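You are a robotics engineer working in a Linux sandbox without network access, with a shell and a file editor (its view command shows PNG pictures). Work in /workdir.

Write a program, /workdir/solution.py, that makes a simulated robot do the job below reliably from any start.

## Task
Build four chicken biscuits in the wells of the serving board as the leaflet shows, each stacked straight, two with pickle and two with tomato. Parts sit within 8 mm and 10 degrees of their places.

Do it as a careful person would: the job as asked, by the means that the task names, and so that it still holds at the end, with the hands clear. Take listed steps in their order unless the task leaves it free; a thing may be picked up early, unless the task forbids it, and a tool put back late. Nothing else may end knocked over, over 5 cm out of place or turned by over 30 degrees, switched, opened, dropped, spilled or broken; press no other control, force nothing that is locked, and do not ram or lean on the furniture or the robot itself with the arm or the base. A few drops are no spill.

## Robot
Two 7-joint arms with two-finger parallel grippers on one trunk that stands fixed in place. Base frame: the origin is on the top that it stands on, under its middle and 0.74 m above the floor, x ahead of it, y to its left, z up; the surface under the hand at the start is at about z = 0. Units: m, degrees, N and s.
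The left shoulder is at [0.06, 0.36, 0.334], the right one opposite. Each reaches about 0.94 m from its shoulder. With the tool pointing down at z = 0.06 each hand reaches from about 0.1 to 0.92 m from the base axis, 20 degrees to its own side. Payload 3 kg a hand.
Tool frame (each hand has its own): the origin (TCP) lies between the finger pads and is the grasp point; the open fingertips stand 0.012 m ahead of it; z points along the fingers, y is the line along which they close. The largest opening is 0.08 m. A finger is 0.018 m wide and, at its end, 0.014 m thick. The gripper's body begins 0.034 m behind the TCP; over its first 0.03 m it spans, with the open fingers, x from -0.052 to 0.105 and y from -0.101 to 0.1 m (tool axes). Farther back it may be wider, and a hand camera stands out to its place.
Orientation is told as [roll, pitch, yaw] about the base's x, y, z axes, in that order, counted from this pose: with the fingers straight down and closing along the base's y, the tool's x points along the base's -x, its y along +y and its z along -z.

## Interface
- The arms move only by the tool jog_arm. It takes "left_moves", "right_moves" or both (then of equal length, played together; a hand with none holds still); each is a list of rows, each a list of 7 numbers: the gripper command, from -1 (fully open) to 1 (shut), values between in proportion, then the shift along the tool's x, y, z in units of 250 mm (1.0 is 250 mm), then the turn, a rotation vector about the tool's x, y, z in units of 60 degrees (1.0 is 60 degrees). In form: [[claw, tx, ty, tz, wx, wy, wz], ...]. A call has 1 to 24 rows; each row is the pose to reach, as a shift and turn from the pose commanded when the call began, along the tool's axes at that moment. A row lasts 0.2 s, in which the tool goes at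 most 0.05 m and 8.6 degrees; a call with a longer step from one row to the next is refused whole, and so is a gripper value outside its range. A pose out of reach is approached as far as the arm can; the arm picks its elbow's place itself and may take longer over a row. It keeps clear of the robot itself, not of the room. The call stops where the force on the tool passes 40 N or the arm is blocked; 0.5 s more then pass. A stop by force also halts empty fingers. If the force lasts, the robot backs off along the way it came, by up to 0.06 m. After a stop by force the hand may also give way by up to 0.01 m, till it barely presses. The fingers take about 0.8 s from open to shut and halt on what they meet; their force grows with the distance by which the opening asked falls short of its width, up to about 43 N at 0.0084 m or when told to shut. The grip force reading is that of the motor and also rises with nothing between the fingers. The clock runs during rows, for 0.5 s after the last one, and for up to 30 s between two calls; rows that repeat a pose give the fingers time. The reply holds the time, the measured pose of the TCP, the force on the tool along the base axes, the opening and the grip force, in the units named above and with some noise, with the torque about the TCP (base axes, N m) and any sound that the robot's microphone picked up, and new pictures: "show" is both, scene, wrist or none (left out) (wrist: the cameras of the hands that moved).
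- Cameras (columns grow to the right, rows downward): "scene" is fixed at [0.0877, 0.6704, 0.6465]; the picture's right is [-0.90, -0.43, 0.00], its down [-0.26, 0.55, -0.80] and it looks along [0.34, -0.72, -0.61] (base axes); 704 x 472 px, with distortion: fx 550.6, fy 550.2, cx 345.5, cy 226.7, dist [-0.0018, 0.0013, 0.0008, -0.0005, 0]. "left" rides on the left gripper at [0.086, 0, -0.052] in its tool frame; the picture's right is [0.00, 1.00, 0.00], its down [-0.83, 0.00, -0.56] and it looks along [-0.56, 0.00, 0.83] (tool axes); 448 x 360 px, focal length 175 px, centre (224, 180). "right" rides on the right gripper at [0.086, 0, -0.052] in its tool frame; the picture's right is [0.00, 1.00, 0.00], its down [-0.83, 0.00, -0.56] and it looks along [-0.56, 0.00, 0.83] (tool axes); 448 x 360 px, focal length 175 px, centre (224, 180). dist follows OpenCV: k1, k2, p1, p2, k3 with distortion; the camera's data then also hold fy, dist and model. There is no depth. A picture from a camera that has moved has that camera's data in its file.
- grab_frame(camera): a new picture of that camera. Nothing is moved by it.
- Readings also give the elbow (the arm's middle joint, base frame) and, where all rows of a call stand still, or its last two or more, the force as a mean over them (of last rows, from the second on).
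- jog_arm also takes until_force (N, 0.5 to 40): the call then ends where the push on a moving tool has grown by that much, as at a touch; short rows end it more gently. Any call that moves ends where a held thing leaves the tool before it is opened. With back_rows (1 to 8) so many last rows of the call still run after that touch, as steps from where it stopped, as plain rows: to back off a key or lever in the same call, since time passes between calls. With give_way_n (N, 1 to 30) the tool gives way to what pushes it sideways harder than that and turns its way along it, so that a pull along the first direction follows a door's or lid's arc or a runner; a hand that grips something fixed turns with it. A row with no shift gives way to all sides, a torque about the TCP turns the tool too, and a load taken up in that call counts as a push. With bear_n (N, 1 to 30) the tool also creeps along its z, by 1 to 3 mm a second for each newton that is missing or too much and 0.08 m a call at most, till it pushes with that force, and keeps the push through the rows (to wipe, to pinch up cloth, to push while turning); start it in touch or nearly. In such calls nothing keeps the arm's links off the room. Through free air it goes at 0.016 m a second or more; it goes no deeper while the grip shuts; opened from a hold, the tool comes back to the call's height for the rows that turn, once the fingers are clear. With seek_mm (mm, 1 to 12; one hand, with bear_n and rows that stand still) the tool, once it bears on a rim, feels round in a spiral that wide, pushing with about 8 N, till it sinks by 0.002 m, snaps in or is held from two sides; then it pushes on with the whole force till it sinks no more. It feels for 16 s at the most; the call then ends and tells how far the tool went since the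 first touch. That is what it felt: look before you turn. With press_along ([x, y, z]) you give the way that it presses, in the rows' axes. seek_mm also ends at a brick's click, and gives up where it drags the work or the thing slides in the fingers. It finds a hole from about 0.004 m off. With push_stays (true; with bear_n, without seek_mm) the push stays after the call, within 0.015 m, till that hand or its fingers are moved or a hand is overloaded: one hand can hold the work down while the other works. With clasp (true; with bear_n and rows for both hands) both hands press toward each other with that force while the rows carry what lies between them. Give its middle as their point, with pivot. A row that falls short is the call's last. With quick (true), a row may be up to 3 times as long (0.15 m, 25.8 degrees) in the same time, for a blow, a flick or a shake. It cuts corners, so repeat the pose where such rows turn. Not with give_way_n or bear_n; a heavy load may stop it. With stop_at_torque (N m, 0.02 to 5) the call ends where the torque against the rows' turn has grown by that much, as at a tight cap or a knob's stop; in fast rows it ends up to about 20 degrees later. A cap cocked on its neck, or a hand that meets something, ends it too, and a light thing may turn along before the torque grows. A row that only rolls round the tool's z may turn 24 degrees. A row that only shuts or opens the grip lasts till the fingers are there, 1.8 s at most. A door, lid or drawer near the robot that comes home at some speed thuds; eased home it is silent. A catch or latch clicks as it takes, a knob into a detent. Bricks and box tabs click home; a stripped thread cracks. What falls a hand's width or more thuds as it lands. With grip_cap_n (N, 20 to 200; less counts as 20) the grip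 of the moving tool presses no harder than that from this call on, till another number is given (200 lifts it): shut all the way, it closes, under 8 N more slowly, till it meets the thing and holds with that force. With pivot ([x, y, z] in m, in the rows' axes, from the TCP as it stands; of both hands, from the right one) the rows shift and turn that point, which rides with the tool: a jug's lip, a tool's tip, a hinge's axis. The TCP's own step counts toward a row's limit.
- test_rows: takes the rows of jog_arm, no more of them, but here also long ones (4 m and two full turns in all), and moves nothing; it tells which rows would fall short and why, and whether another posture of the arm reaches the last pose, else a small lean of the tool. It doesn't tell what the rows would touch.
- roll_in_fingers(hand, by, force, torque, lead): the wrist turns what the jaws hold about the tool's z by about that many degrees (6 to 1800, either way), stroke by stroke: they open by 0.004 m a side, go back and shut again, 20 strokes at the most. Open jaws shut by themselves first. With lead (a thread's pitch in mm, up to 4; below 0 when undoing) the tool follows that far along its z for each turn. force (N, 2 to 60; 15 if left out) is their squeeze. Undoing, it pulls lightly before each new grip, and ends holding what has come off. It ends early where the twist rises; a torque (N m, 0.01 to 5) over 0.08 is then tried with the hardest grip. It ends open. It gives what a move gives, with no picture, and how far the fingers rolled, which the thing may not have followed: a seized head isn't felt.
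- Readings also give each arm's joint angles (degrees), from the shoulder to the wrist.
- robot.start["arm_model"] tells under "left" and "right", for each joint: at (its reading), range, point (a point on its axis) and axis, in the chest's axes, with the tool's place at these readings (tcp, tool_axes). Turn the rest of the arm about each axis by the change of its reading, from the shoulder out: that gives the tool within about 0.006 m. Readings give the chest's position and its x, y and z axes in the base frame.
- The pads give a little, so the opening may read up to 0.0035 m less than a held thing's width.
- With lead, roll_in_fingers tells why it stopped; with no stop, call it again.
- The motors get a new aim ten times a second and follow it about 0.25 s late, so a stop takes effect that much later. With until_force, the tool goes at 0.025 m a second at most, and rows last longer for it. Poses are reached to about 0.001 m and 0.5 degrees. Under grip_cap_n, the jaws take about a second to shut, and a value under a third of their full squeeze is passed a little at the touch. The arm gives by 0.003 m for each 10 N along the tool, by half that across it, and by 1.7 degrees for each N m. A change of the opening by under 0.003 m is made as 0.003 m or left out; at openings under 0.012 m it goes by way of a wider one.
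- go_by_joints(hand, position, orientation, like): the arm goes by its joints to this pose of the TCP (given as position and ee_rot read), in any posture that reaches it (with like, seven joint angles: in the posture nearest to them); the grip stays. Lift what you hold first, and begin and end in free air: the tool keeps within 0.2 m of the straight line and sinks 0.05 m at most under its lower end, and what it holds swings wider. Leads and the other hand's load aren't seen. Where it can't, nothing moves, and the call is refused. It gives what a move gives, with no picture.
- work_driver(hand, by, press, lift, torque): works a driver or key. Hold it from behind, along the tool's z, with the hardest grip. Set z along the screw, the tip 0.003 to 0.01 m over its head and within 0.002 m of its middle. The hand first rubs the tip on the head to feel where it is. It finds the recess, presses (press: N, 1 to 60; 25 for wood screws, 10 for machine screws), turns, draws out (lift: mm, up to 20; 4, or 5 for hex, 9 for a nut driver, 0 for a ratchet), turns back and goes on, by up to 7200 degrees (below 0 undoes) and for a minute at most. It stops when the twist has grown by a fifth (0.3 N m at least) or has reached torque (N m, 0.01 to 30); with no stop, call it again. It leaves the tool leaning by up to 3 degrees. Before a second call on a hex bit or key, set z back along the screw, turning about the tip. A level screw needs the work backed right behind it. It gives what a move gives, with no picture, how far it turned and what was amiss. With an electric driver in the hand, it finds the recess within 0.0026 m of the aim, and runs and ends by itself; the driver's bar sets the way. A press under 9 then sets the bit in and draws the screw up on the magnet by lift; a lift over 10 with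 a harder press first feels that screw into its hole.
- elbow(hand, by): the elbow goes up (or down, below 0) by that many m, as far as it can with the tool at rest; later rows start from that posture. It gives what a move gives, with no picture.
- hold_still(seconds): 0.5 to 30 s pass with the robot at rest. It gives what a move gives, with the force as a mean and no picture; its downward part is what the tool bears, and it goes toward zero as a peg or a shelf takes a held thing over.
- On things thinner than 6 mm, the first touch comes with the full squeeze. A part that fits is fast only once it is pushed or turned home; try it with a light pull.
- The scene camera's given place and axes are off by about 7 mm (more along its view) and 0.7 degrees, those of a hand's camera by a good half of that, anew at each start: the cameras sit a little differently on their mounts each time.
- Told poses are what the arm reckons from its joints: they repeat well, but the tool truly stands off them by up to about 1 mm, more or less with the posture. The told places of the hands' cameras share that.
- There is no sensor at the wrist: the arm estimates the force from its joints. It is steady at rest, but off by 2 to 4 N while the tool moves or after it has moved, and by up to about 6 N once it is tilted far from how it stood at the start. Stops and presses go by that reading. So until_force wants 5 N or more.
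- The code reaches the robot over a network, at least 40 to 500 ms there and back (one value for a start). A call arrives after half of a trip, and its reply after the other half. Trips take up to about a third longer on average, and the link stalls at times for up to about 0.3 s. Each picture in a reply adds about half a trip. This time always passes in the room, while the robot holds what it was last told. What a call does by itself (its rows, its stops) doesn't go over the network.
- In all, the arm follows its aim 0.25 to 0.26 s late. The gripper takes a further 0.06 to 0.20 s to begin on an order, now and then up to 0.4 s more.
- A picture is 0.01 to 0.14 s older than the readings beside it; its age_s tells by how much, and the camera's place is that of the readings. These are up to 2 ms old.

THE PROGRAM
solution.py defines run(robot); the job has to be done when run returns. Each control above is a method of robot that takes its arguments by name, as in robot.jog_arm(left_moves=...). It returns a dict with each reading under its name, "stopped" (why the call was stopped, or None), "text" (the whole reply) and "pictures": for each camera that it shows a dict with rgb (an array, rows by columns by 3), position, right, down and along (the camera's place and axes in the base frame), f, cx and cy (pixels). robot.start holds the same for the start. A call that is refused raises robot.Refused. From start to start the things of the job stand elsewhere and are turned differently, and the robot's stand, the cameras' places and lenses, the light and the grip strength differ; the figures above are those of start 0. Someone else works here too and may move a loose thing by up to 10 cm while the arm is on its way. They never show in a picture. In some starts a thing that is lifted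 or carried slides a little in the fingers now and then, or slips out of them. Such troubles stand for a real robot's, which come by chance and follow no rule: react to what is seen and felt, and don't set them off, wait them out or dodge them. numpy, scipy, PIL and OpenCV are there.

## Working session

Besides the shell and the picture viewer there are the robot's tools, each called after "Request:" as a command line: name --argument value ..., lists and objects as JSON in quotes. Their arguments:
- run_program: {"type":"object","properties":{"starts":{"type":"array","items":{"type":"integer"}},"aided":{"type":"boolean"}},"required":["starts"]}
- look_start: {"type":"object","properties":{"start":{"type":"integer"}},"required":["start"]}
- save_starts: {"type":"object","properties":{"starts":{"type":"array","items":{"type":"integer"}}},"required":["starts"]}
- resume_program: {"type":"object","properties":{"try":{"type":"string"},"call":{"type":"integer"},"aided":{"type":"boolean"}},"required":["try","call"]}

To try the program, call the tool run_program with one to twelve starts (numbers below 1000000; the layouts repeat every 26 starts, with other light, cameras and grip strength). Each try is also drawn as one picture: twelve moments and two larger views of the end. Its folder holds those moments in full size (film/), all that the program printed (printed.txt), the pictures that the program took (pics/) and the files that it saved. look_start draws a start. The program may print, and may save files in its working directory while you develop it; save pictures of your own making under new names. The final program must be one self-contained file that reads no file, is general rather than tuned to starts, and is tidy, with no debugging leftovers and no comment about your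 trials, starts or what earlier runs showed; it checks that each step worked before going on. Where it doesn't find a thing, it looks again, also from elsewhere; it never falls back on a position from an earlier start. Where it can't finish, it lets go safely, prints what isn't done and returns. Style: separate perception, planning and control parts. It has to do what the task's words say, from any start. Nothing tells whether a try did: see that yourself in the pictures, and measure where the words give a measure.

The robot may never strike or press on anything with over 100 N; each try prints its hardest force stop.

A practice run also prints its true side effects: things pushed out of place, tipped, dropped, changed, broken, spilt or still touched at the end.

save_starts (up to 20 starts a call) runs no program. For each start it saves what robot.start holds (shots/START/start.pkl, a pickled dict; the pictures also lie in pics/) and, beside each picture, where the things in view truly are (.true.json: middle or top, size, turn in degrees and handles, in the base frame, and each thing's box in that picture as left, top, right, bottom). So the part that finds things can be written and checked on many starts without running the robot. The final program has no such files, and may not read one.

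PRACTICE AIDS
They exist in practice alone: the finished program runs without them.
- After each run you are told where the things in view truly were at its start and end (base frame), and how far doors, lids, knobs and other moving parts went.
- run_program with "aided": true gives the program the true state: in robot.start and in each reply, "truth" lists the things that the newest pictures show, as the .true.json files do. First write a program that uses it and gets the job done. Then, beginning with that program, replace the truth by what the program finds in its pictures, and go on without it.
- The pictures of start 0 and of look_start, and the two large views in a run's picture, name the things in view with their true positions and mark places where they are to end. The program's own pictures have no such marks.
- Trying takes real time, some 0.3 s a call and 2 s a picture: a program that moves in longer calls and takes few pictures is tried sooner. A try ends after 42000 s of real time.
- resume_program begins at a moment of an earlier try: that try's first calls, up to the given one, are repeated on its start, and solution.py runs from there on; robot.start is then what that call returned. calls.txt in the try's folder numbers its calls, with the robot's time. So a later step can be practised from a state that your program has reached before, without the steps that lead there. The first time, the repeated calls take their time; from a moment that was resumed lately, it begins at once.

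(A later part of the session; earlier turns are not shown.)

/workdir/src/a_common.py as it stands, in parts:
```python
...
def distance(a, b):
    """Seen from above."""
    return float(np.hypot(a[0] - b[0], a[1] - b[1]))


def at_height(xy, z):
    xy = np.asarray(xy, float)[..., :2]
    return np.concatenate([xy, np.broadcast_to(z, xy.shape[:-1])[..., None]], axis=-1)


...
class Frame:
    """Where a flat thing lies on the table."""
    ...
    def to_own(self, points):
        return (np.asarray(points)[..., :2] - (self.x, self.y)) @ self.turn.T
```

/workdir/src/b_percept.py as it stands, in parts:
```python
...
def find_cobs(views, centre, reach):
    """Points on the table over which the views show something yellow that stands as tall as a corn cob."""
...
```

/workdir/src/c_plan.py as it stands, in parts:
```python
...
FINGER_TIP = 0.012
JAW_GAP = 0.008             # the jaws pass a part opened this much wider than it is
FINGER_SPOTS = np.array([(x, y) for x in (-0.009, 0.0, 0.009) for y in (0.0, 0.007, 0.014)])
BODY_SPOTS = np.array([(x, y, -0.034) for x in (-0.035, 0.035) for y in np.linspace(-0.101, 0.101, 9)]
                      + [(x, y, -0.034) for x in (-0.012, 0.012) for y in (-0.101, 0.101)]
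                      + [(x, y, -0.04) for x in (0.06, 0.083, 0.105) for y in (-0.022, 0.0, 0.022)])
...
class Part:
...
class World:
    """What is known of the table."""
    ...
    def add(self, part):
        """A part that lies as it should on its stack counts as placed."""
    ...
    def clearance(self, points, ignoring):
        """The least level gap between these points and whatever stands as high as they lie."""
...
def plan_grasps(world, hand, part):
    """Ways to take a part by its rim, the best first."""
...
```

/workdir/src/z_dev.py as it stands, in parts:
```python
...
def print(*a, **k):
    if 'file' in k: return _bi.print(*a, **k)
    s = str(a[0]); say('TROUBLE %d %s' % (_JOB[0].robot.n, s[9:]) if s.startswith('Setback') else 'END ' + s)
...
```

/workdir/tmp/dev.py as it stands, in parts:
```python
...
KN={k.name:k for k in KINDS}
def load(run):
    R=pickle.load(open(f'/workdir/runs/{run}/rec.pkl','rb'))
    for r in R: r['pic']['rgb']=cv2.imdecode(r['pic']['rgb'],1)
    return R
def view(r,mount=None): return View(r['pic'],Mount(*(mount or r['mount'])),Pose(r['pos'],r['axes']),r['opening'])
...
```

```bash
cd /workdir; cat > tmp/gc.py <<'E'
exec(open('/workdir/tmp/dev.py').read())
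for run in sys.argv[1:]:
    R=load(run); M=[x for x in R if x['hand']=='right'][-1]['mount']
    r=[x for x in R if x['tag']=='look_for<pick' and x['kind']=='pickle slice'][0]
    w=World(Frame(*r['board']),{h:Frame(*t) for h,t in r['trays'].items()},find_cobs([view(x,M) for x in R[:5]],np.array([0.29,-0.25]),0.35))
    w.loose=[Part(KN[k],f) for k,f in r['loose']]
    part=min(w.loose,key=lambda p:distance(p.foot,r['pos'])); print(run,part.foot.round(3),w.trays['right'], w.trays['right'].to_own(part.foot).round(3))
    for g in sorted(plan_grasps(w,'right',part),key=lambda g:g.yaw):
        pose=g.pose(part.foot)
        finger = at_height(FINGER_SPOTS + (0, (part.kind.diameter + JAW_GAP) / 2), FINGER_TIP)
        fingers = pose.position + np.concatenate([finger, finger * (1, -1, 1)]) @ pose.axes.T
        body = pose.position + BODY_SPOTS @ pose.axes.T
        true=min(np.linalg.norm(body[:,:2]-(x,-0.364),axis=1).min()-0.0225 for x in (0.417,0.335))
        if abs(g.yaw)<=60: print('  yaw %3d cost %5.2f finger %5.1f body %5.1f true %5.1f xmax %.3f'%(g.yaw,g.cost,1000*w.clearance(fingers,part),1000*w.clearance(body,part),1000*true,body[:,0].max()))
E
python tmp/gc.py 037_start39 037_start41 037_start47; python - <<'E'
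import json,glob
s=set()
for f in glob.glob('/workdir/shots/*/pics/*.true.json'):
    for t in json.load(open(f))['things']:
        if 'leaflet' in t['name']: s.add((t['name'],tuple(t['centre']),tuple(t['size']),t['yaw']))
print(s)
E
```

```text
037_start39 [ 0.432 -0.248  0.004] Frame(x=np.float64(0.3291368994055253), y=np.float64(-0.1915654876759437), yaw=np.float64(176.259508352514)) [-0.107  0.049]
  yaw -60 cost 32.55 finger  -2.9 body  18.9 true  22.2 xmax 0.537
  yaw -50 cost 25.27 finger  -2.0 body  15.4 true  22.9 xmax 0.532
  yaw -40 cost 14.19 finger   2.0 body  -2.6 true   5.5 xmax 0.524
  yaw -30 cost  5.47 finger   7.0 body  -1.9 true -10.3 xmax 0.513
  yaw -20 cost  6.02 finger   6.6 body  -4.3 true  -6.0 xmax 0.500
  yaw -10 cost  5.33 finger   6.8 body  -3.3 true  -5.0 xmax 0.484
  yaw   0 cost  5.51 finger   7.1 body  -3.8 true  -7.0 xmax 0.467
  yaw  10 cost  5.35 finger   6.6 body  -3.3 true -11.7 xmax 0.484
  yaw  20 cost  5.83 finger   7.3 body  -3.9 true  -3.1 xmax 0.500
  yaw  30 cost  5.67 finger   3.2 body   5.4 true  14.7 xmax 0.513
  yaw  40 cost 15.97 finger  -1.1 body  19.0 true  22.0 xmax 0.524
  yaw  50 cost 26.78 finger  -3.6 body  10.3 true  18.9 xmax 0.532
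  yaw  60 cost 32.25 finger  -2.6 body  -3.9 true   0.5 xmax 0.537
037_start41 [ 0.438 -0.248  0.004] Frame(x=np.float64(0.33008222385075275), y=np.float64(-0.19996507466746), yaw=np.float64(0.8856414255667597)) [ 0.107 -0.049]
  yaw -60 cost 40.08 finger  -2.3 body  23.1 true  26.1 xmax 0.543
  yaw -50 cost 34.23 finger  -3.8 body  10.9 true  19.3 xmax 0.538
  yaw -40 cost 21.32 finger  -0.6 body  -2.5 true   1.2 xmax 0.530
  yaw -30 cost  9.31 finger   4.0 body  -1.8 true -11.1 xmax 0.519
  yaw -20 cost  5.57 finger   7.0 body  -3.5 true  -5.0 xmax 0.506
  yaw -10 cost  5.59 finger   6.6 body  -3.7 true  -1.8 xmax 0.490
  yaw   0 cost  5.22 finger   7.5 body  -3.3 true  -4.7 xmax 0.473
  yaw  10 cost  5.10 finger   6.7 body  -2.9 true -10.9 xmax 0.490
  yaw  20 cost  3.85 finger   6.8 body  -0.2 true   2.1 xmax 0.506
  yaw  30 cost  9.25 finger   4.9 body  14.2 true  20.3 xmax 0.519
  yaw  40 cost 20.84 finger   0.2 body  22.5 true  26.3 xmax 0.530
  yaw  50 cost 34.02 finger  -3.6 body   5.8 true  14.2 xmax 0.538
  yaw  60 cost 39.56 finger  -1.7 body  -4.4 true  -3.5 xmax 0.543
037_start47 [ 0.435 -0.245  0.004] Frame(x=np.float64(0.32904354128390767), y=np.float64(-0.19457618233613755), yaw=np.float64(-0.947949427535302)) [ 0.107 -0.049]
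  yaw -60 cost 35.37 finger  -2.3 body  22.7 true  26.1 xmax 0.540
  yaw -50 cost 29.13 finger  -3.0 body  16.7 true  23.6 xmax 0.535
  yaw -40 cost 17.09 finger   0.8 body  -1.7 true   5.5 xmax 0.527
  yaw -30 cost  6.99 finger   5.6 body  -4.6 true  -8.2 xmax 0.516
  yaw -20 cost  5.34 finger   7.6 body  -3.1 true  -2.2 xmax 0.502
  yaw -10 cost  4.75 finger   7.5 body  -2.2 true  -1.2 xmax 0.487
  yaw   0 cost  5.70 finger   8.3 body  -4.1 true  -3.5 xmax 0.470
  yaw  10 cost  5.09 finger   7.4 body  -2.9 true  -8.9 xmax 0.487
  yaw  20 cost  4.45 finger   7.8 body  -1.4 true   0.5 xmax 0.502
  yaw  30 cost  7.00 finger   4.6 body  13.1 true  18.1 xmax 0.516
  yaw  40 cost 17.54 finger   0.0 body  22.8 true  25.8 xmax 0.527
  yaw  50 cost 29.75 finger  -3.6 body  11.8 true  18.5 xmax 0.535
  yaw  60 cost 35.03 finger  -1.9 body  -2.7 true   0.7 xmax 0.540
set()
```

```bash
cd /workdir && cat mk.sh && wc -l src/*.py && cat src/c_plan.py && cat tmp/gc.py
```

```text
cd /workdir; if [ "$1" = final ]; then cat src/[a-e]_*.py > solution.py; else (cat src/[a-e]_*.py; sed "s/@STRESS@/${1:-0}/;s/@SEED@/${2:-0}/" src/z_dev.py) > solution.py; fi; python -m py_compile solution.py && wc -l solution.py
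  120 src/a_common.py
  416 src/b_percept.py
  312 src/c_plan.py
  160 src/d_control.py
  412 src/e_job.py
   86 src/z_dev.py
 1506 total
# ======================================================================================================
# Planning
# ======================================================================================================

SIDES = {'left': 1, 'right': -1}
SHOULDER = np.array([0.06, 0.36])
COLUMN_RADIUS = 0.085       # of the arm's own foot under its shoulder
FOLD_WITHIN = 0.305         # nearer to its column the hand picks only with the wrist folded over
NEAREST_REACH = 0.159       # with the hand upright; each degree of outward lean gains a millimetre
TOLERANCE = 0.008
STRAIGHT_WITHIN = 0.004     # a part farther from its place than this is set again
LAYERS = 4
WRIST_ROOM = 0.215          # a hand that hovers nearer to its column leans outward to keep its wrist this far off
WRIST_HEIGHT = 0.21
LEAN_LIMITS = (-23.0, 30.0)  # beyond them the hand's body comes too near the table
FOLDED_HEIGHT = 0.06        # at which the hand travels with its wrist folded over
HOVER = 0.036               # over the grasp
FINGER_TIP = 0.012
JAW_GAP = 0.008             # the jaws pass a part opened this much wider than it is
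FINGER_SPOTS = np.array([(x, y) for x in (-0.009, 0.0, 0.009) for y in (0.0, 0.007, 0.014)])
BODY_SPOTS = np.array([(x, y, -0.034) for x in (-0.035, 0.035) for y in np.linspace(-0.101, 0.101, 9)]
                      + [(x, y, -0.034) for x in (-0.012, 0.012) for y in (-0.101, 0.101)]
                      + [(x, y, -0.04) for x in (0.06, 0.083, 0.105) for y in (-0.022, 0.0, 0.022)])


@dataclass(frozen=True)
class Grasp:
    offset: np.ndarray      # from the part's foot to the TCP
    yaw: float
    lean: float
    hover_lean: float
    folded: bool
    cost: float

    def pose(self, foot, share_of_hover=0.0):
        """On the way from the grasp (0) to the hover over it (1)."""
        lean = self.lean + min(1.0, 1.3 * share_of_hover) * (self.hover_lean - self.lean)
        return hand_pose(foot + self.offset + UP * HOVER * share_of_hover, self.yaw, lean)


@dataclass(eq=False)
class Part:
    kind: Kind
    foot: np.ndarray        # the middle of its underside
    normal: np.ndarray = field(default_factory=UP.copy)
    placings: int = 0

    @property
    def slant(self):
        """The sine of its tilt."""
        return float(np.hypot(*self.normal[:2]))

    @property
    def middle(self):
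        return self.foot + self.normal * self.kind.height / 2

    @property
    def top(self):
        return self.foot[2] + self.kind.height * self.normal[2] + self.slant * self.kind.diameter / 2


@dataclass
class World:
    """What is known of the table."""
    board: Frame = None
    trays: dict = field(default_factory=dict)
    cobs: np.ndarray = field(default_factory=lambda: np.zeros((0, 2)))
    loose: list = field(default_factory=list)
    stacks: list = field(default_factory=lambda: [[] for _ in WELLS])
    failed_grasps: list = field(default_factory=list)

    @property
    def parts(self):
        return self.loose + [part for stack in self.stacks for part in stack]

    def place_in(self, well, level):
        """Where the foot of a stack's part belongs."""
        height = WELL_FLOOR + sum(kind.height for kind in recipe(well)[:level])
        return at_height(self.board.to_base(WELLS[well]), height)

    def move_board(self, frame):
        """What is stacked on the board goes with it."""
        if self.board and abs(wrapped(frame.yaw - self.board.yaw)) < 90:
            for part in (part for stack in self.stacks for part in stack):
                part.foot = at_height(frame.to_base(self.board.to_own(part.foot)), part.foot[2])
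        self.board = frame

    def floor_at(self, xy):
        if outline_gap(self.board.to_own(xy), BOARD_OUTLINE) < 0:
            in_well = np.linalg.norm(WELLS - self.board.to_own(xy), axis=1).min() < 0.004
            return WELL_FLOOR if in_well else BOARD_TOP
        if any(np.all(np.abs(tray.to_own(xy)) < TRAY_HALF_SIZE) for tray in self.trays.values()):
            return TRAY_FLOOR
        return 0.0

    def lies_free(self, kind, foot):
        """Whether a part lies on the floor, with nothing under its rim that could prop it up."""
        floor = self.floor_at(foot)
        rim = at_height(foot[:2] + circle(16) * (kind.diameter / 2 - 0.003), floor + 0.004)
        return abs(foot[2] - floor) < 0.0075 and self.clearance(rim, None) > 0.001

    def propped_up(self, part):
        return part in self.loose and (part.slant > 0 or part.foot[2] > self.floor_at(part.foot))

    def lying_at(self, well):
        """The loose parts that are in the way of this well, the highest first."""
        near = [part for part in self.loose if distance(part.middle, self.place_in(well, 0)) < 0.058]
        return sorted(near, key=lambda part: -part.top)

    def count_missing(self, kind):
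        needed = sum(recipe(well).count(kind) for well in range(len(WELLS)))
        return needed - sum(part.kind is kind for part in self.parts)

    def add(self, part):
        """A part that lies as it should on its stack counts as placed."""
        for well, stack in enumerate(self.stacks):
            if part.kind is (recipe(well) + (None,))[len(stack)] and len(stack) == min(map(len, self.stacks)):
                place = self.place_in(well, len(stack))
                if np.linalg.norm(part.foot - place) < STRAIGHT_WITHIN and not part.slant:
                    part.foot = at_height(part.foot, place[2])
                    return stack.append(part)
        self.loose.append(part)

    def remove(self, part):
        for group in [self.loose] + self.stacks:
            if part in group:
                group.remove(part)

    def clearance(self, points, ignoring):
        """The least level gap between these points and whatever stands as high as they lie."""
        gaps = [0.1]
        for point in points:
            low = point[2] - 0.002
            gaps += [distance(point, part.middle) - part.kind.diameter / 2 for part in self.parts
                     if part is not ignoring and part.top > low]
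            if low < TRAY_RIM:
                gaps += [abs(outline_gap(tray.to_own(point), TRAY.outline) + TRAY_RIM_WIDTH / 2) - TRAY_RIM_WIDTH / 2
                         for tray in self.trays.values()]
            if point[2] < BOARD_TOP:
                gaps.append(outline_gap(self.board.to_own(point), BOARD_OUTLINE))
            if low < COB_TOP and len(self.cobs):
                gaps.append(np.linalg.norm(self.cobs - point[:2], axis=1).min() - 0.005)
        return min(gaps)

    def carry_height(self):
        """For the TCP, so that a held part passes over everything on the board and the trays."""
        return max([BOARD_TOP] + [part.top for part in self.parts]) + 0.04


def recipe(well):
    return BASE, CHICKEN, WELL_SLICES[well], CROWN


def next_move(world):
    """The part to take next and its well. The part is None if none is known for it, both if all is built."""
    for well, stack in enumerate(world.stacks):
        if stack and stack[-1].placings < 3 and not covered(world, stack[-1]):
            if distance(stack[-1].foot, world.place_in(well, len(stack) - 1)) > STRAIGHT_WITHIN:
                return stack[-1], well
    level = min(len(stack) for stack in world.stacks)
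    if level == LAYERS:
        return None, None
    wells = [well for well, stack in enumerate(world.stacks) if len(stack) == level]
    shoulder = shoulder_of(recipe(0)[level].hand)
    wells.sort(key=lambda well: -distance(world.place_in(well, level), shoulder))
    for well in wells:
        if not any(part.kind is recipe(well)[level] for part in world.loose):
            return None, well
    parts = [part for part in world.loose if any(part.kind is recipe(well)[level] for well in wells)]
    part = max(parts, key=lambda part: (max(part.foot[2], TRAY_FLOOR), distance(part.foot, shoulder)))
    return part, next(well for well in wells if recipe(well)[level] is part.kind)


def shortcomings(world):
    """What is still wrong with the stacks, in words."""
    for well, stack in enumerate(world.stacks):
        name = f'stack {well + 1} (with {WELL_SLICES[well].name})'
        for level, kind in enumerate(recipe(well)):
            if level >= len(stack):
                yield f'{name} lacks its {kind.name}'
            elif distance(stack[level].foot, world.place_in(well, level)) > TOLERANCE:
                yield f'the {kind.name} of {name} is off its place'


def covered(world, part):
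    """Whether a loose part lies on this one."""
    return any(other.foot[2] > part.foot[2] and distance(other.foot, part.foot) < 0.045 for other in world.loose)


def outline_gap(xy, outline):
    """Below zero inside the outline."""
    return -cv2.pointPolygonTest((outline * 1000).astype(np.float32), (xy[0] * 1000.0, xy[1] * 1000.0), True) / 1000


def shoulder_of(hand):
    return SHOULDER * (1, SIDES[hand])


def outward_from(hand, point):
    """The level direction from the arm's column to the point."""
    return at_height(heading(bearing(point[:2] - shoulder_of(hand))), 0.0)


def hand_pose(position, yaw=0.0, lean=0.0):
    """At yaw 0 the camera is on the robot's side of the fingers; a lean above 0 raises the camera."""
    turn = Rotation.from_euler('ZY', (yaw, lean), degrees=True).as_matrix()
    return Pose(np.array(position, float), turn @ FINGERS_DOWN)


def own_side_pose(hand, x, y, z, yaw=0.0, lean=0.0):
    """A pose told for the left hand, mirrored for the right one."""
    return hand_pose((x, SIDES[hand] * y, z), SIDES[hand] * yaw, lean)


def tool_at(start, hand, joints):
    """The pose of the tool at these joint angles."""
    model = start['arm_model'][hand]
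    position, axes = np.array(model['tcp']), np.array(model['tool_axes']).T
    for index in reversed(range(len(joints))):
        point, axis = np.array(model['point'][index]), np.array(model['axis'][index])
        turn = Rotation.from_rotvec(axis * (joints[index] - model['at'][index]), degrees=True).as_matrix()
        position, axes = point + turn @ (position - point), turn @ axes
    chest = np.array(start['chest axes']).T
    return Pose(start['chest position'] + chest @ position, chest @ axes)


def pose_gap(a, b):
    """A degree counts as a millimetre."""
    turn = Rotation.from_matrix(a.axes.T @ b.axes).magnitude()
    return float(np.linalg.norm(a.position - b.position) + np.degrees(turn) / 1000)


def raised(pose, z):
    return Pose(at_height(pose.position, z), pose.axes)


def path_between(start, goal, shoulder, step):
    """Poses along the straight line, bent outward where it would pass too near the arm's own column."""
    turn = Rotation.from_matrix(goal.axes @ start.axes.T).as_rotvec(degrees=True)
    count = int(max(1, np.ceil(np.linalg.norm(goal.position - start.position) / step),
                    np.ceil(np.linalg.norm(turn) / 7.5)))
    nearest = min(distance(start.position, shoulder), distance(goal.position, shoulder), 0.32)
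    poses = []
    for share in np.arange(1, count + 1) / count:
        position = start.position + share * (goal.position - start.position)
        position[:2] = shoulder + (position[:2] - shoulder) * max(1.0, nearest / distance(position, shoulder))
        poses.append(Pose(position, Rotation.from_rotvec(share * turn, degrees=True).as_matrix() @ start.axes))
    return poses


def stances(part, cramped):
    """How far the TCP may stand off the part's middle and over its usual height, and how the hand may lean."""
    if part.slant:
        return [(off_centre, rise, 0.0) for off_centre, rise in product((0.0, -0.004, 0.004), (0.0, 0.003, 0.006))]
    near_column = [(0.005, 0.0, 0.0), (0.006, 0.0012, -8.0), (0.007, 0.0023, -15.0), (0.008, 0.003, -19.0),
                   (0.010, 0.0035, LEAN_LIMITS[0])]
    return [(0.0, 0.0, 0.0)] + (near_column if cramped else [])


def plan_grasps(world, hand, part):
    """Ways to take a part by its rim, the best first."""
    shoulder, kind = shoulder_of(hand), part.kind
    radius, outward = distance(part.foot, shoulder), bearing(part.foot[:2] - shoulder)
    folded = bool(radius < FOLD_WITHIN and abs(outward) < 72 and part.foot[2] < WELL_FLOOR)
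    usual = part.middle - part.foot + UP * (kind.grasp_height - kind.height / 2)
    grasps = []
    for (off_centre, rise, lean), turn in product(stances(part, folded and radius < 0.175), range(-80, 81, 10)):
        yaw = turn + (outward + 180 if folded else 0)
        offset = usual + at_height(-heading(yaw) * off_centre, rise)
        pose = hand_pose(part.foot + offset, yaw, lean)
        reach = distance(pose.position, shoulder)
        if reach > NEAREST_REACH + lean / 1000:
            hover_lean = min(lean, -np.degrees(max(0.0, WRIST_ROOM - reach) / WRIST_HEIGHT))
            elbow_bend = max(0, turn * SIDES[hand]) / 60 if hover_lean else 0.0
            skew = (pose.axes[:, 1] @ part.normal / 0.2) ** 2
            failures = sum(pose_gap(pose, failed) < 0.014 for failed in world.failed_grasps)
            cost = (abs(turn) / 90 + abs(off_centre) * 100 + rise * 200 - lean / 4 + elbow_bend + skew + 3 * failures
                    + crowding(world, hand, part, pose))
            grasps.append(Grasp(offset, yaw, lean, hover_lean, folded, cost))
    return sorted(grasps, key=lambda grasp: grasp.cost)


def crowding(world, hand, part, pose):
    """Grows as the fingers or the hand come near anything but the part."""
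    finger = at_height(FINGER_SPOTS + (0, (part.kind.diameter + JAW_GAP) / 2), FINGER_TIP)
    fingers = pose.position + np.concatenate([finger, finger * (1, -1, 1)]) @ pose.axes.T
    body = pose.position + BODY_SPOTS @ pose.axes.T
    to_column = np.linalg.norm(body[:, :2] - shoulder_of(hand), axis=1).min() - COLUMN_RADIUS
    to_post = body[:, 0].min() - 0.09 if np.abs(body[:, 1]).min() < 0.05 else 0.1
    to_leaflet = max(0.51, part.foot[0] + 0.055) - body[:, 0].max()
    finger_gap = world.clearance(fingers, part)
    body_gap = min(world.clearance(body, part), to_column, to_post, to_leaflet)
    return (max(0.0, 0.005 - finger_gap) / 0.004) ** 2 + (max(0.0, 0.015 - body_gap) / 0.008) ** 2


def plan_placing_yaws(world, hand, part, place):
    """Turns of the hand for setting a part down, the best first."""
    def cost(yaw):
        pose = hand_pose(place + UP * part.kind.grasp_height, yaw)
        return abs(yaw) / 90 + crowding(world, hand, Part(part.kind, place), pose)
    return sorted(SIDES[hand] * np.arange(-90, 46, 15.0), key=cost)


def free_spots(world, hand, kind, near, folded):
    """Clear places beside the board that the hand reaches as its wrist is now, the nearest first."""
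    least, most = (0.19, FOLD_WITHIN - 0.01) if folded else (FOLD_WITHIN + 0.025, 0.55)
    for xy in sorted(grid_round(near, 0.3, 0.01).reshape(-1, 2), key=lambda xy: distance(xy, near)):
        if least < distance(xy, shoulder_of(hand)) < most and 0.15 < xy[0] < 0.45 and abs(xy[1]) < 0.48:
            spot = at_height(xy, world.floor_at(xy))
            rim = spot + at_height(circle(16) * kind.diameter / 2, 0.001)
            if spot[2] <= TRAY_FLOOR and world.clearance(np.vstack([spot, rim]), None) > 0.014:
                yield spot
exec(open('/workdir/tmp/dev.py').read())
for run in sys.argv[1:]:
    R=load(run); M=[x for x in R if x['hand']=='right'][-1]['mount']
    r=[x for x in R if x['tag']=='look_for<pick' and x['kind']=='pickle slice'][0]
    w=World(Frame(*r['board']),{h:Frame(*t) for h,t in r['trays'].items()},find_cobs([view(x,M) for x in R[:5]],np.array([0.29,-0.25]),0.35))
    w.loose=[Part(KN[k],f) for k,f in r['loose']]
    part=min(w.loose,key=lambda p:distance(p.foot,r['pos'])); print(run,part.foot.round(3),w.trays['right'], w.trays['right'].to_own(part.foot).round(3))
    for g in sorted(plan_grasps(w,'right',part),key=lambda g:g.yaw):
        pose=g.pose(part.foot)
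        finger = at_height(FINGER_SPOTS + (0, (part.kind.diameter + JAW_GAP) / 2), FINGER_TIP)
        fingers = pose.position + np.concatenate([finger, finger * (1, -1, 1)]) @ pose.axes.T
        body = pose.position + BODY_SPOTS @ pose.axes.T
        true=min(np.linalg.norm(body[:,:2]-(x,-0.364),axis=1).min()-0.0225 for x in (0.417,0.335))
        if abs(g.yaw)<=60: print('  yaw %3d cost %5.2f finger %5.1f body %5.1f true %5.1f xmax %.3f'%(g.yaw,g.cost,1000*w.clearance(fingers,part),1000*w.clearance(body,part),1000*true,body[:,0].max()))
```

```bash
cd /workdir && ls shots | head -40; python - <<'E'
import json,glob
for f in sorted(glob.glob('shots/*/pics/*scene*.true.json')):
    d=json.load(open(f))
    L=d if isinstance(d,list) else d.get('things',d)
    if isinstance(L,dict): L=[dict(name=k,**v) if isinstance(v,dict) else v for k,v in L.items()]
    for t in L:
        if 'leaf' in str(t.get('name','')) or 'stand' in str(t.get('name','')): print(f.split('/')[1],t)
E
```

```text
0
1
10
11
12
13
14
15
16
17
18
19
2
20
21
22
23
24
25
3
4
5
6
7
8
9
```

```bash
cd /workdir && python tmp/gc.py 037_start39 037_start41 037_start47; ls runs/037_start39 runs/037_start39/pics | head -30
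```

```text
037_start39 [ 0.432 -0.248  0.004] Frame(x=np.float64(0.3291368994055253), y=np.float64(-0.1915654876759437), yaw=np.float64(176.259508352514)) [-0.107  0.049]
  yaw -60 cost 32.55 finger  -2.9 body  18.9 true  22.2 xmax 0.537
  yaw -50 cost 25.27 finger  -2.0 body  15.4 true  22.9 xmax 0.532
  yaw -40 cost 14.19 finger   2.0 body  -2.6 true   5.5 xmax 0.524
  yaw -30 cost  5.47 finger   7.0 body  -1.9 true -10.3 xmax 0.513
  yaw -20 cost  6.02 finger   6.6 body  -4.3 true  -6.0 xmax 0.500
  yaw -10 cost  5.33 finger   6.8 body  -3.3 true  -5.0 xmax 0.484
  yaw   0 cost  5.51 finger   7.1 body  -3.8 true  -7.0 xmax 0.467
  yaw  10 cost  5.35 finger   6.6 body  -3.3 true -11.7 xmax 0.484
  yaw  20 cost  5.83 finger   7.3 body  -3.9 true  -3.1 xmax 0.500
  yaw  30 cost  5.67 finger   3.2 body   5.4 true  14.7 xmax 0.513
  yaw  40 cost 15.97 finger  -1.1 body  19.0 true  22.0 xmax 0.524
  yaw  50 cost 26.78 finger  -3.6 body  10.3 true  18.9 xmax 0.532
  yaw  60 cost 32.25 finger  -2.6 body  -3.9 true   0.5 xmax 0.537
037_start41 [ 0.438 -0.248  0.004] Frame(x=np.float64(0.33008222385075275), y=np.float64(-0.19996507466746), yaw=np.float64(0.8856414255667597)) [ 0.107 -0.049]
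  yaw -60 cost 40.08 finger  -2.3 body  23.1 true  26.1 xmax 0.543
  yaw -50 cost 34.23 finger  -3.8 body  10.9 true  19.3 xmax 0.538
  yaw -40 cost 21.32 finger  -0.6 body  -2.5 true   1.2 xmax 0.530
  yaw -30 cost  9.31 finger   4.0 body  -1.8 true -11.1 xmax 0.519
  yaw -20 cost  5.57 finger   7.0 body  -3.5 true  -5.0 xmax 0.506
  yaw -10 cost  5.59 finger   6.6 body  -3.7 true  -1.8 xmax 0.490
  yaw   0 cost  5.22 finger   7.5 body  -3.3 true  -4.7 xmax 0.473
  yaw  10 cost  5.10 finger   6.7 body  -2.9 true -10.9 xmax 0.490
  yaw  20 cost  3.85 finger   6.8 body  -0.2 true   2.1 xmax 0.506
  yaw  30 cost  9.25 finger   4.9 body  14.2 true  20.3 xmax 0.519
  yaw  40 cost 20.84 finger   0.2 body  22.5 true  26.3 xmax 0.530
  yaw  50 cost 34.02 finger  -3.6 body   5.8 true  14.2 xmax 0.538
  yaw  60 cost 39.56 finger  -1.7 body  -4.4 true  -3.5 xmax 0.543
037_start47 [ 0.435 -0.245  0.004] Frame(x=np.float64(0.32904354128390767), y=np.float64(-0.19457618233613755), yaw=np.float64(-0.947949427535302)) [ 0.107 -0.049]
  yaw -60 cost 35.37 finger  -2.3 body  22.7 true  26.1 xmax 0.540
  yaw -50 cost 29.13 finger  -3.0 body  16.7 true  23.6 xmax 0.535
  yaw -40 cost 17.09 finger   0.8 body  -1.7 true   5.5 xmax 0.527
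  yaw -30 cost  6.99 finger   5.6 body  -4.6 true  -8.2 xmax 0.516
  yaw -20 cost  5.34 finger   7.6 body  -3.1 true  -2.2 xmax 0.502
  yaw -10 cost  4.75 finger   7.5 body  -2.2 true  -1.2 xmax 0.487
  yaw   0 cost  5.70 finger   8.3 body  -4.1 true  -3.5 xmax 0.470
  yaw  10 cost  5.09 finger   7.4 body  -2.9 true  -8.9 xmax 0.487
  yaw  20 cost  4.45 finger   7.8 body  -1.4 true   0.5 xmax 0.502
  yaw  30 cost  7.00 finger   4.6 body  13.1 true  18.1 xmax 0.516
  yaw  40 cost 17.54 finger   0.0 body  22.8 true  25.8 xmax 0.527
  yaw  50 cost 29.75 finger  -3.6 body  11.8 true  18.5 xmax 0.535
  yaw  60 cost 35.03 finger  -1.9 body  -2.7 true   0.7 xmax 0.540
runs/037_start39:
calls.txt
film
film.png
out.txt
pics
printed.txt
rec.pkl
solution.py

runs/037_start39/pics:
000_left.json
000_left.png
000_right.json
000_right.png
000_scene.json
000_scene.png
005_right.json
005_right.png
007_right.json
007_right.png
010_right.json
010_right.png
012_right.json
012_right.png
015_right.json
015_right.png
021_left.json
021_left.png
024_left.json
```

```bash
cd /workdir && ls shots/13 shots/13/pics; python - <<'E'
import json,glob
for n in range(26):
    seen=set()
    for f in sorted(glob.glob(f'shots/{n}/pics/*.true.json')):
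        d=json.load(open(f))
        s=json.dumps(d)
        L=d if isinstance(d,list) else [v for v in d.values() if isinstance(v,list)][0]
        for t in L:
            if 'leaflet' in json.dumps(t) and 'leaflet' not in seen:
                seen.add('leaflet'); print(n,json.dumps(t)[:300])
E
```

```text
shots/13:
pics
start.pkl

shots/13/pics:
000_left.json
000_left.png
000_left.true.json
000_right.json
000_right.png
000_right.true.json
000_scene.json
000_scene.png
000_scene.true.json
```

View /workdir/runs/037_start39/film.png

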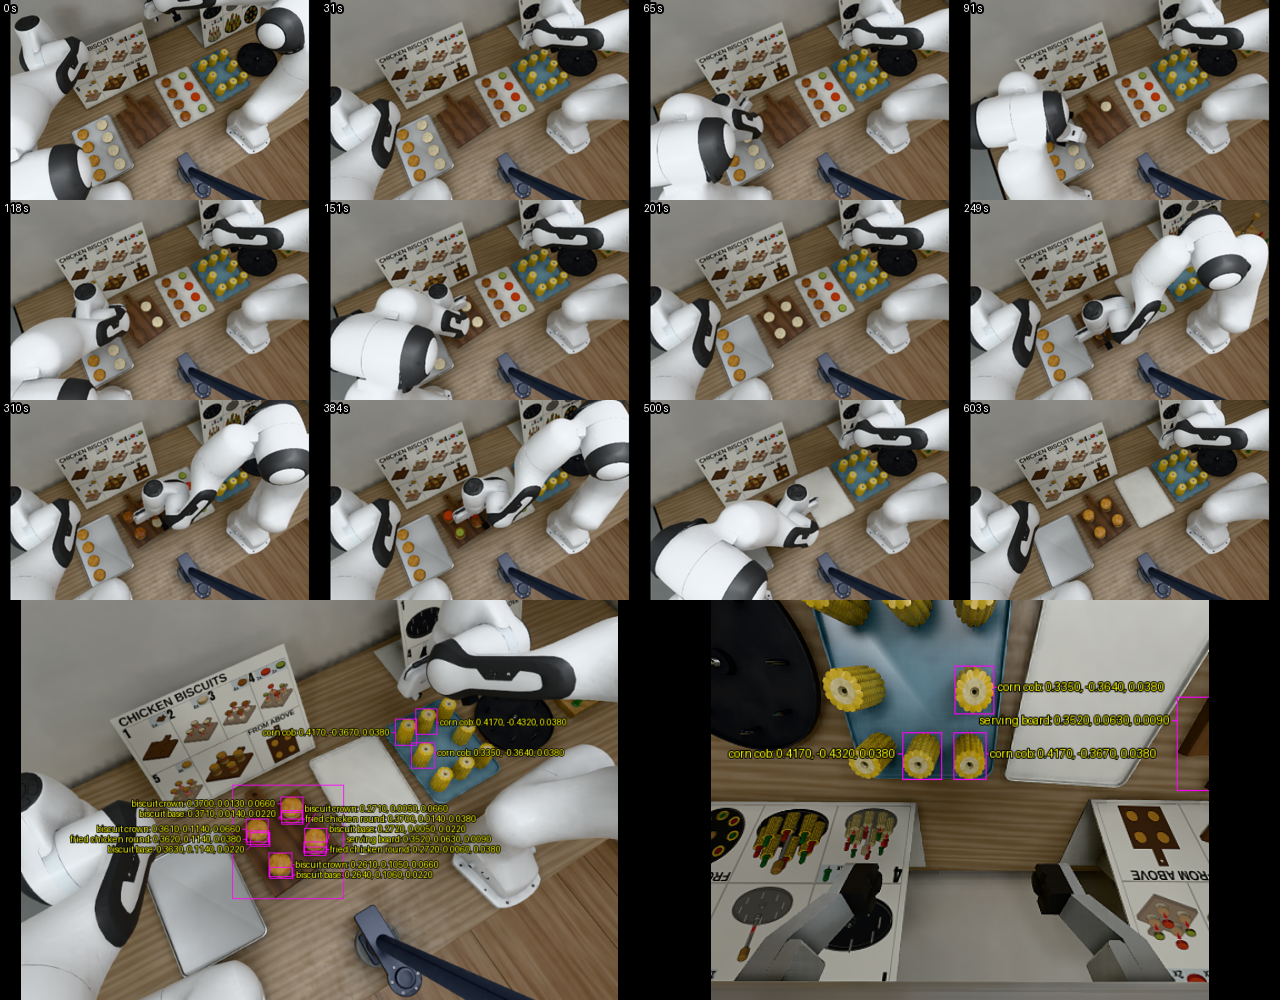

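```bash
cd /workdir && cat src/a_common.py && ls runs/037_start39/pics | grep right.png | tail -30 | tr '\n' ' '; cat tmp/dev.py; python -c "
import json;print(json.dumps(json.load(open('shots/13/pics/000_scene.true.json')))[:1500])"
```

```text
"""Builds four chicken biscuits in the wells of the serving board, layer by layer as the leaflet shows.

The left hand brings the biscuit halves from its tray, the right hand the chicken and the slices.
All lengths are in metres and in the base frame, all angles in degrees unless they are named otherwise.
"""
from collections import namedtuple
from contextlib import suppress
from dataclasses import dataclass, field
from itertools import chain, combinations, islice, product

import cv2
import numpy as np
from scipy import ndimage
from scipy.optimize import least_squares
from scipy.spatial.transform import Rotation

# ======================================================================================================
# The things of the job
# ======================================================================================================


@dataclass(frozen=True)
class Kind:
    name: str
    hand: str
    diameter: float
    height: float
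    grasp_height: float     # of the TCP over the part's underside
    pre_gap: float          # the jaws first close to the diameter plus this
    profile: tuple          # (radius, height) of the rings that make up its outline, lowest first
    hue: tuple              # of its top face
    saturation: tuple

    @property
    def thin(self):
        """The grip force does not tell whether such a part is held."""
        return self.height < 0.01


BASE = Kind('biscuit base', 'left', 0.054, 0.016, 0.017, 0.0014,
            ((0.026, 0.001), (0.027, 0.013), (0.0255, 0.016)), (33, 55), (0.11, 0.42))
CROWN = Kind('biscuit crown', 'left', 0.054, 0.022, 0.018, 0.0014,
             ((0.0265, 0.001), (0.027, 0.013), (0.024, 0.018), (0.016, 0.0212)), (21, 37), (0.50, 1.1))
CHICKEN = Kind('chicken round', 'right', 0.055, 0.017, 0.016, 0.0014,
               ((0.024, 0.002), (0.027, 0.009), (0.025, 0.0143), (0.018, 0.017)), (9, 22), (0.35, 1.1))
TOMATO = Kind('tomato slice', 'right', 0.048, 0.008, 0.0146, 0.001,
              ((0.0235, 0.0005), (0.024, 0.004), (0.0235, 0.008)), (-20, 10), (0.15, 1.1))
PICKLE = Kind('pickle slice', 'right', 0.042, 0.008, 0.0146, 0.0007,
              ((0.0205, 0.0005), (0.021, 0.004), (0.0205, 0.008)), (56, 100), (0.075, 1.1))
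KINDS = (BASE, CHICKEN, TOMATO, PICKLE, CROWN)

TRAY_FLOOR = 0.004
TRAY_RIM = 0.013
TRAY_HALF_SIZE = np.array([0.147, 0.104])
TRAY_RIM_WIDTH = 0.008
COB_TOP = 0.075
BOARD_TOP = 0.017
WELL_FLOOR = 0.014
# The board's own frame lies in the middle of its square, with x along the handle.
BOARD_OUTLINE = np.array([(-0.1, -0.1), (0.1, -0.1), (0.1, -0.02), (0.17, -0.02),
                          (0.17, 0.02), (0.1, 0.02), (0.1, 0.1), (-0.1, 0.1)])
WELLS = np.array([(0.05, 0.05), (0.05, -0.05), (-0.05, 0.05), (-0.05, -0.05)])
WELL_SLICES = (TOMATO, PICKLE, PICKLE, TOMATO)

UP = np.array([0.0, 0.0, 1.0])
FINGERS_DOWN = np.diag([-1.0, 1.0, -1.0])

Pose = namedtuple('Pose', 'position axes')


def heading(degrees):
    return np.array([np.cos(np.radians(degrees)), np.sin(np.radians(degrees))])


def bearing(vector):
    return float(np.degrees(np.arctan2(vector[1], vector[0])))


def wrapped(degrees):
    return (degrees + 180.0) % 360.0 - 180.0


def distance(a, b):
    """Seen from above."""
    return float(np.hypot(a[0] - b[0], a[1] - b[1]))


def at_height(xy, z):
    xy = np.asarray(xy, float)[..., :2]
    return np.concatenate([xy, np.broadcast_to(z, xy.shape[:-1])[..., None]], axis=-1)


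def circle(count):
    return heading(np.arange(count) * 360.0 / count).T


def tilted(points, normal):
    """The points, turned as a level thing is turned when its top comes to face this way."""
    axis = np.cross(UP, normal)
    return Rotation.from_rotvec(axis / np.sinc(np.arccos(min(normal[2], 1.0)) / np.pi)).apply(points)


@dataclass(frozen=True)
class Frame:
    """Where a flat thing lies on the table."""
    x: float
    y: float
    yaw: float

    @property
    def turn(self):
        return np.array([heading(self.yaw), heading(self.yaw + 90.0)])

    def to_base(self, points):
        return np.asarray(points) @ self.turn + (self.x, self.y)

    def to_own(self, points):
        return (np.asarray(points)[..., :2] - (self.x, self.y)) @ self.turn.T


180_right.png 183_right.png 190_right.png 193_right.png 203_right.png 206_right.png 213_right.png 219_right.png 222_right.png 229_right.png 236_right.png 242_right.png 244_right.png 247_right.png 254_right.png 257_right.png 263_right.png 267_right.png 273_right.png 276_right.png 283_right.png 286_right.png 292_right.png 296_right.png 302_right.png 308_right.png 315_right.png 321_right.png 328_right.png 330_right.png import pickle,glob,time,sys,numpy as np,cv2
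exec(open('/workdir/src/a_common.py').read()+open('/workdir/src/b_percept.py').read()+open('/workdir/src/c_plan.py').read())
NAME={'biscuit base':BASE,'biscuit crown':CROWN,'fried chicken round':CHICKEN,'tomato slice':TOMATO,'pickle slice':PICKLE}
def toolpose(p,rpy): return Pose(np.array(p),Rotation.from_euler('xyz',rpy,degrees=True).as_matrix()@FINGERS_DOWN)
def trueboard(T):
    for t in T:
        if 'board' in t['name']:
            yaw=t['yaw']+90; c=np.array(t['centre'][:2])-0.035*heading(yaw); return Frame(c[0],c[1],wrapped(yaw))
def draw(v,sights=(),board=None,s=2):
    im=v.picture['rgb'][...,::-1].copy(); im[v.clear<1]=im[v.clear<1]//2+(60,0,0)
    im=cv2.resize(im,None,fx=s,fy=s,interpolation=cv2.INTER_CUBIC)
    for x in sights:
        P,n,w=silhouette(v,x.kind,x.foot)
        for p,ww in zip(v.project(P),w): cv2.circle(im,tuple(((p+.5)*s-.5).round().astype(int).tolist()),1,(0,255,0) if not ww else (255,0,255),-1)
        cv2.putText(im,'%s %.2f'%(x.kind.name.split()[-2 if 'slice' in x.kind.name or 'round' in x.kind.name else -1][:3],x.quality),tuple((v.project(x.foot)*s-(20,0)).astype(int).tolist()),0,0.4,(255,0,0),1)
    if board:
        cv2.polylines(im,[((v.project(at_height(board.to_base(BOARD_OUTLINE),BOARD_TOP))+.5)*s).astype(np.int32)],True,(0,255,255),1)
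    return im
def sheet(ims,cols,out='/workdir/tmp/a.png'):
    ims=list(ims)
    while len(ims)%cols: ims.append(ims[0]*0)
    cv2.imwrite(out,np.vstack([np.hstack(ims[i:i+cols]) for i in range(0,len(ims),cols)]))
KN={k.name:k for k in KINDS}
def load(run):
    R=pickle.load(open(f'/workdir/runs/{run}/rec.pkl','rb'))
    for r in R: r['pic']['rgb']=cv2.imdecode(r['pic']['rgb'],1)
    return R
def view(r,mount=None): return View(r['pic'],Mount(*(mount or r['mount'])),Pose(r['pos'],r['axes']),r['opening'])
def label(im,s): cv2.putText(im,s,(4,im.shape[0]-8),0,0.5,(0,255,0),1); return im
def face_fill(v,k,foot):
    P=foot+at_height(np.concatenate([circle(12)*k.diameter*f for f in (0.12,0.25,0.37)]),k.height); px=v.project(P); ok=sample(v.clear,px[None])[0]>0.99
    return float(sample(v.colour_match(k),px[None])[0][ok].mean())

def truepart(r,k):
    T=[t for t in r['truth'] or [] if NAME.get(t['name']) is k]
    if not T: return None
    t=min(T,key=lambda t:np.linalg.norm(np.array(t['centre'])-r['pos'])); return np.array(t['centre'])-UP*k.height/2
def mounts(R):
    M={}
    for h in SIDES:
        c=[r for r in R if r['hand']==h and r['tag'].startswith('calib')]
        m=Mount(); m.balance_white([r['pic'] for r in c[:3]]); last=[r for r in R if r['hand']==h][-1]['mount']; M[h]=(last[0],last[1],m.gains)
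    return M
{"time_s": 0.0, "things": [{"name": "serving board", "centre": [0.352, 0.063, 0.009], "size": [0.2, 0.27, 0.017], "yaw": -85.0, "tilt": 0, "foot_top_z": [0.0, 0.017], "box": [315, 206, 458, 306]}, {"name": "biscuit base", "centre": [0.188, 0.254, 0.012], "size": [0.054, 0.054, 0.016], "yaw": -92.0, "tilt": 0, "foot_top_z": [0.004, 0.02], "box": [411, 335, 444, 368]}, {"name": "fried chicken round", "centre": [0.23, -0.134, 0.013], "size": [0.055, 0.055, 0.017], "yaw": -63.0, "tilt": 0, "foot_top_z": [0.004, 0.021], "box": [455, 198, 480, 217]}, {"name": "pickle slice", "centre": [0.223, -0.234, 0.008], "size": [0.042, 0.042, 0.008], "yaw": -32.0, "tilt": 0, "foot_top_z": [0.004, 0.012], "box": [472, 177, 490, 191]}, {"name": "biscuit crown", "centre": [0.191, 0.354, 0.015], "size": [0.054, 0.054, 0.022], "yaw": 1.0, "tilt": 0, "foot_top_z": [0.004, 0.026], "box": [385, 383, 422, 420]}, {"name": "biscuit base", "centre": [0.258, 0.252, 0.012], "size": [0.054, 0.054, 0.016], "yaw": -25.0, "tilt": 0, "foot_top_z": [0.004, 0.02], "box": [373, 319, 404, 350]}, {"name": "fried chicken round", "centre": [0.299, -0.139, 0.013], "size": [0.055, 0.055, 0.017], "yaw": 4.0, "tilt": 0, "foot_top_z": [0.004, 0.021], "box": [425, 187, 450, 205]}, {"name": "tomato slice", "centre": [0.293, -0.238, 0.008], "size": [0.048, 0.048, 0.008], "yaw": 35.0, "tilt": 0, "foot_top_z": [0.004, 0.012], "box": [443, 168, 464, 182]}, {"name": "biscuit crown", "centre": [0.261, 0.352, 0.015], "size": [0.054,
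```

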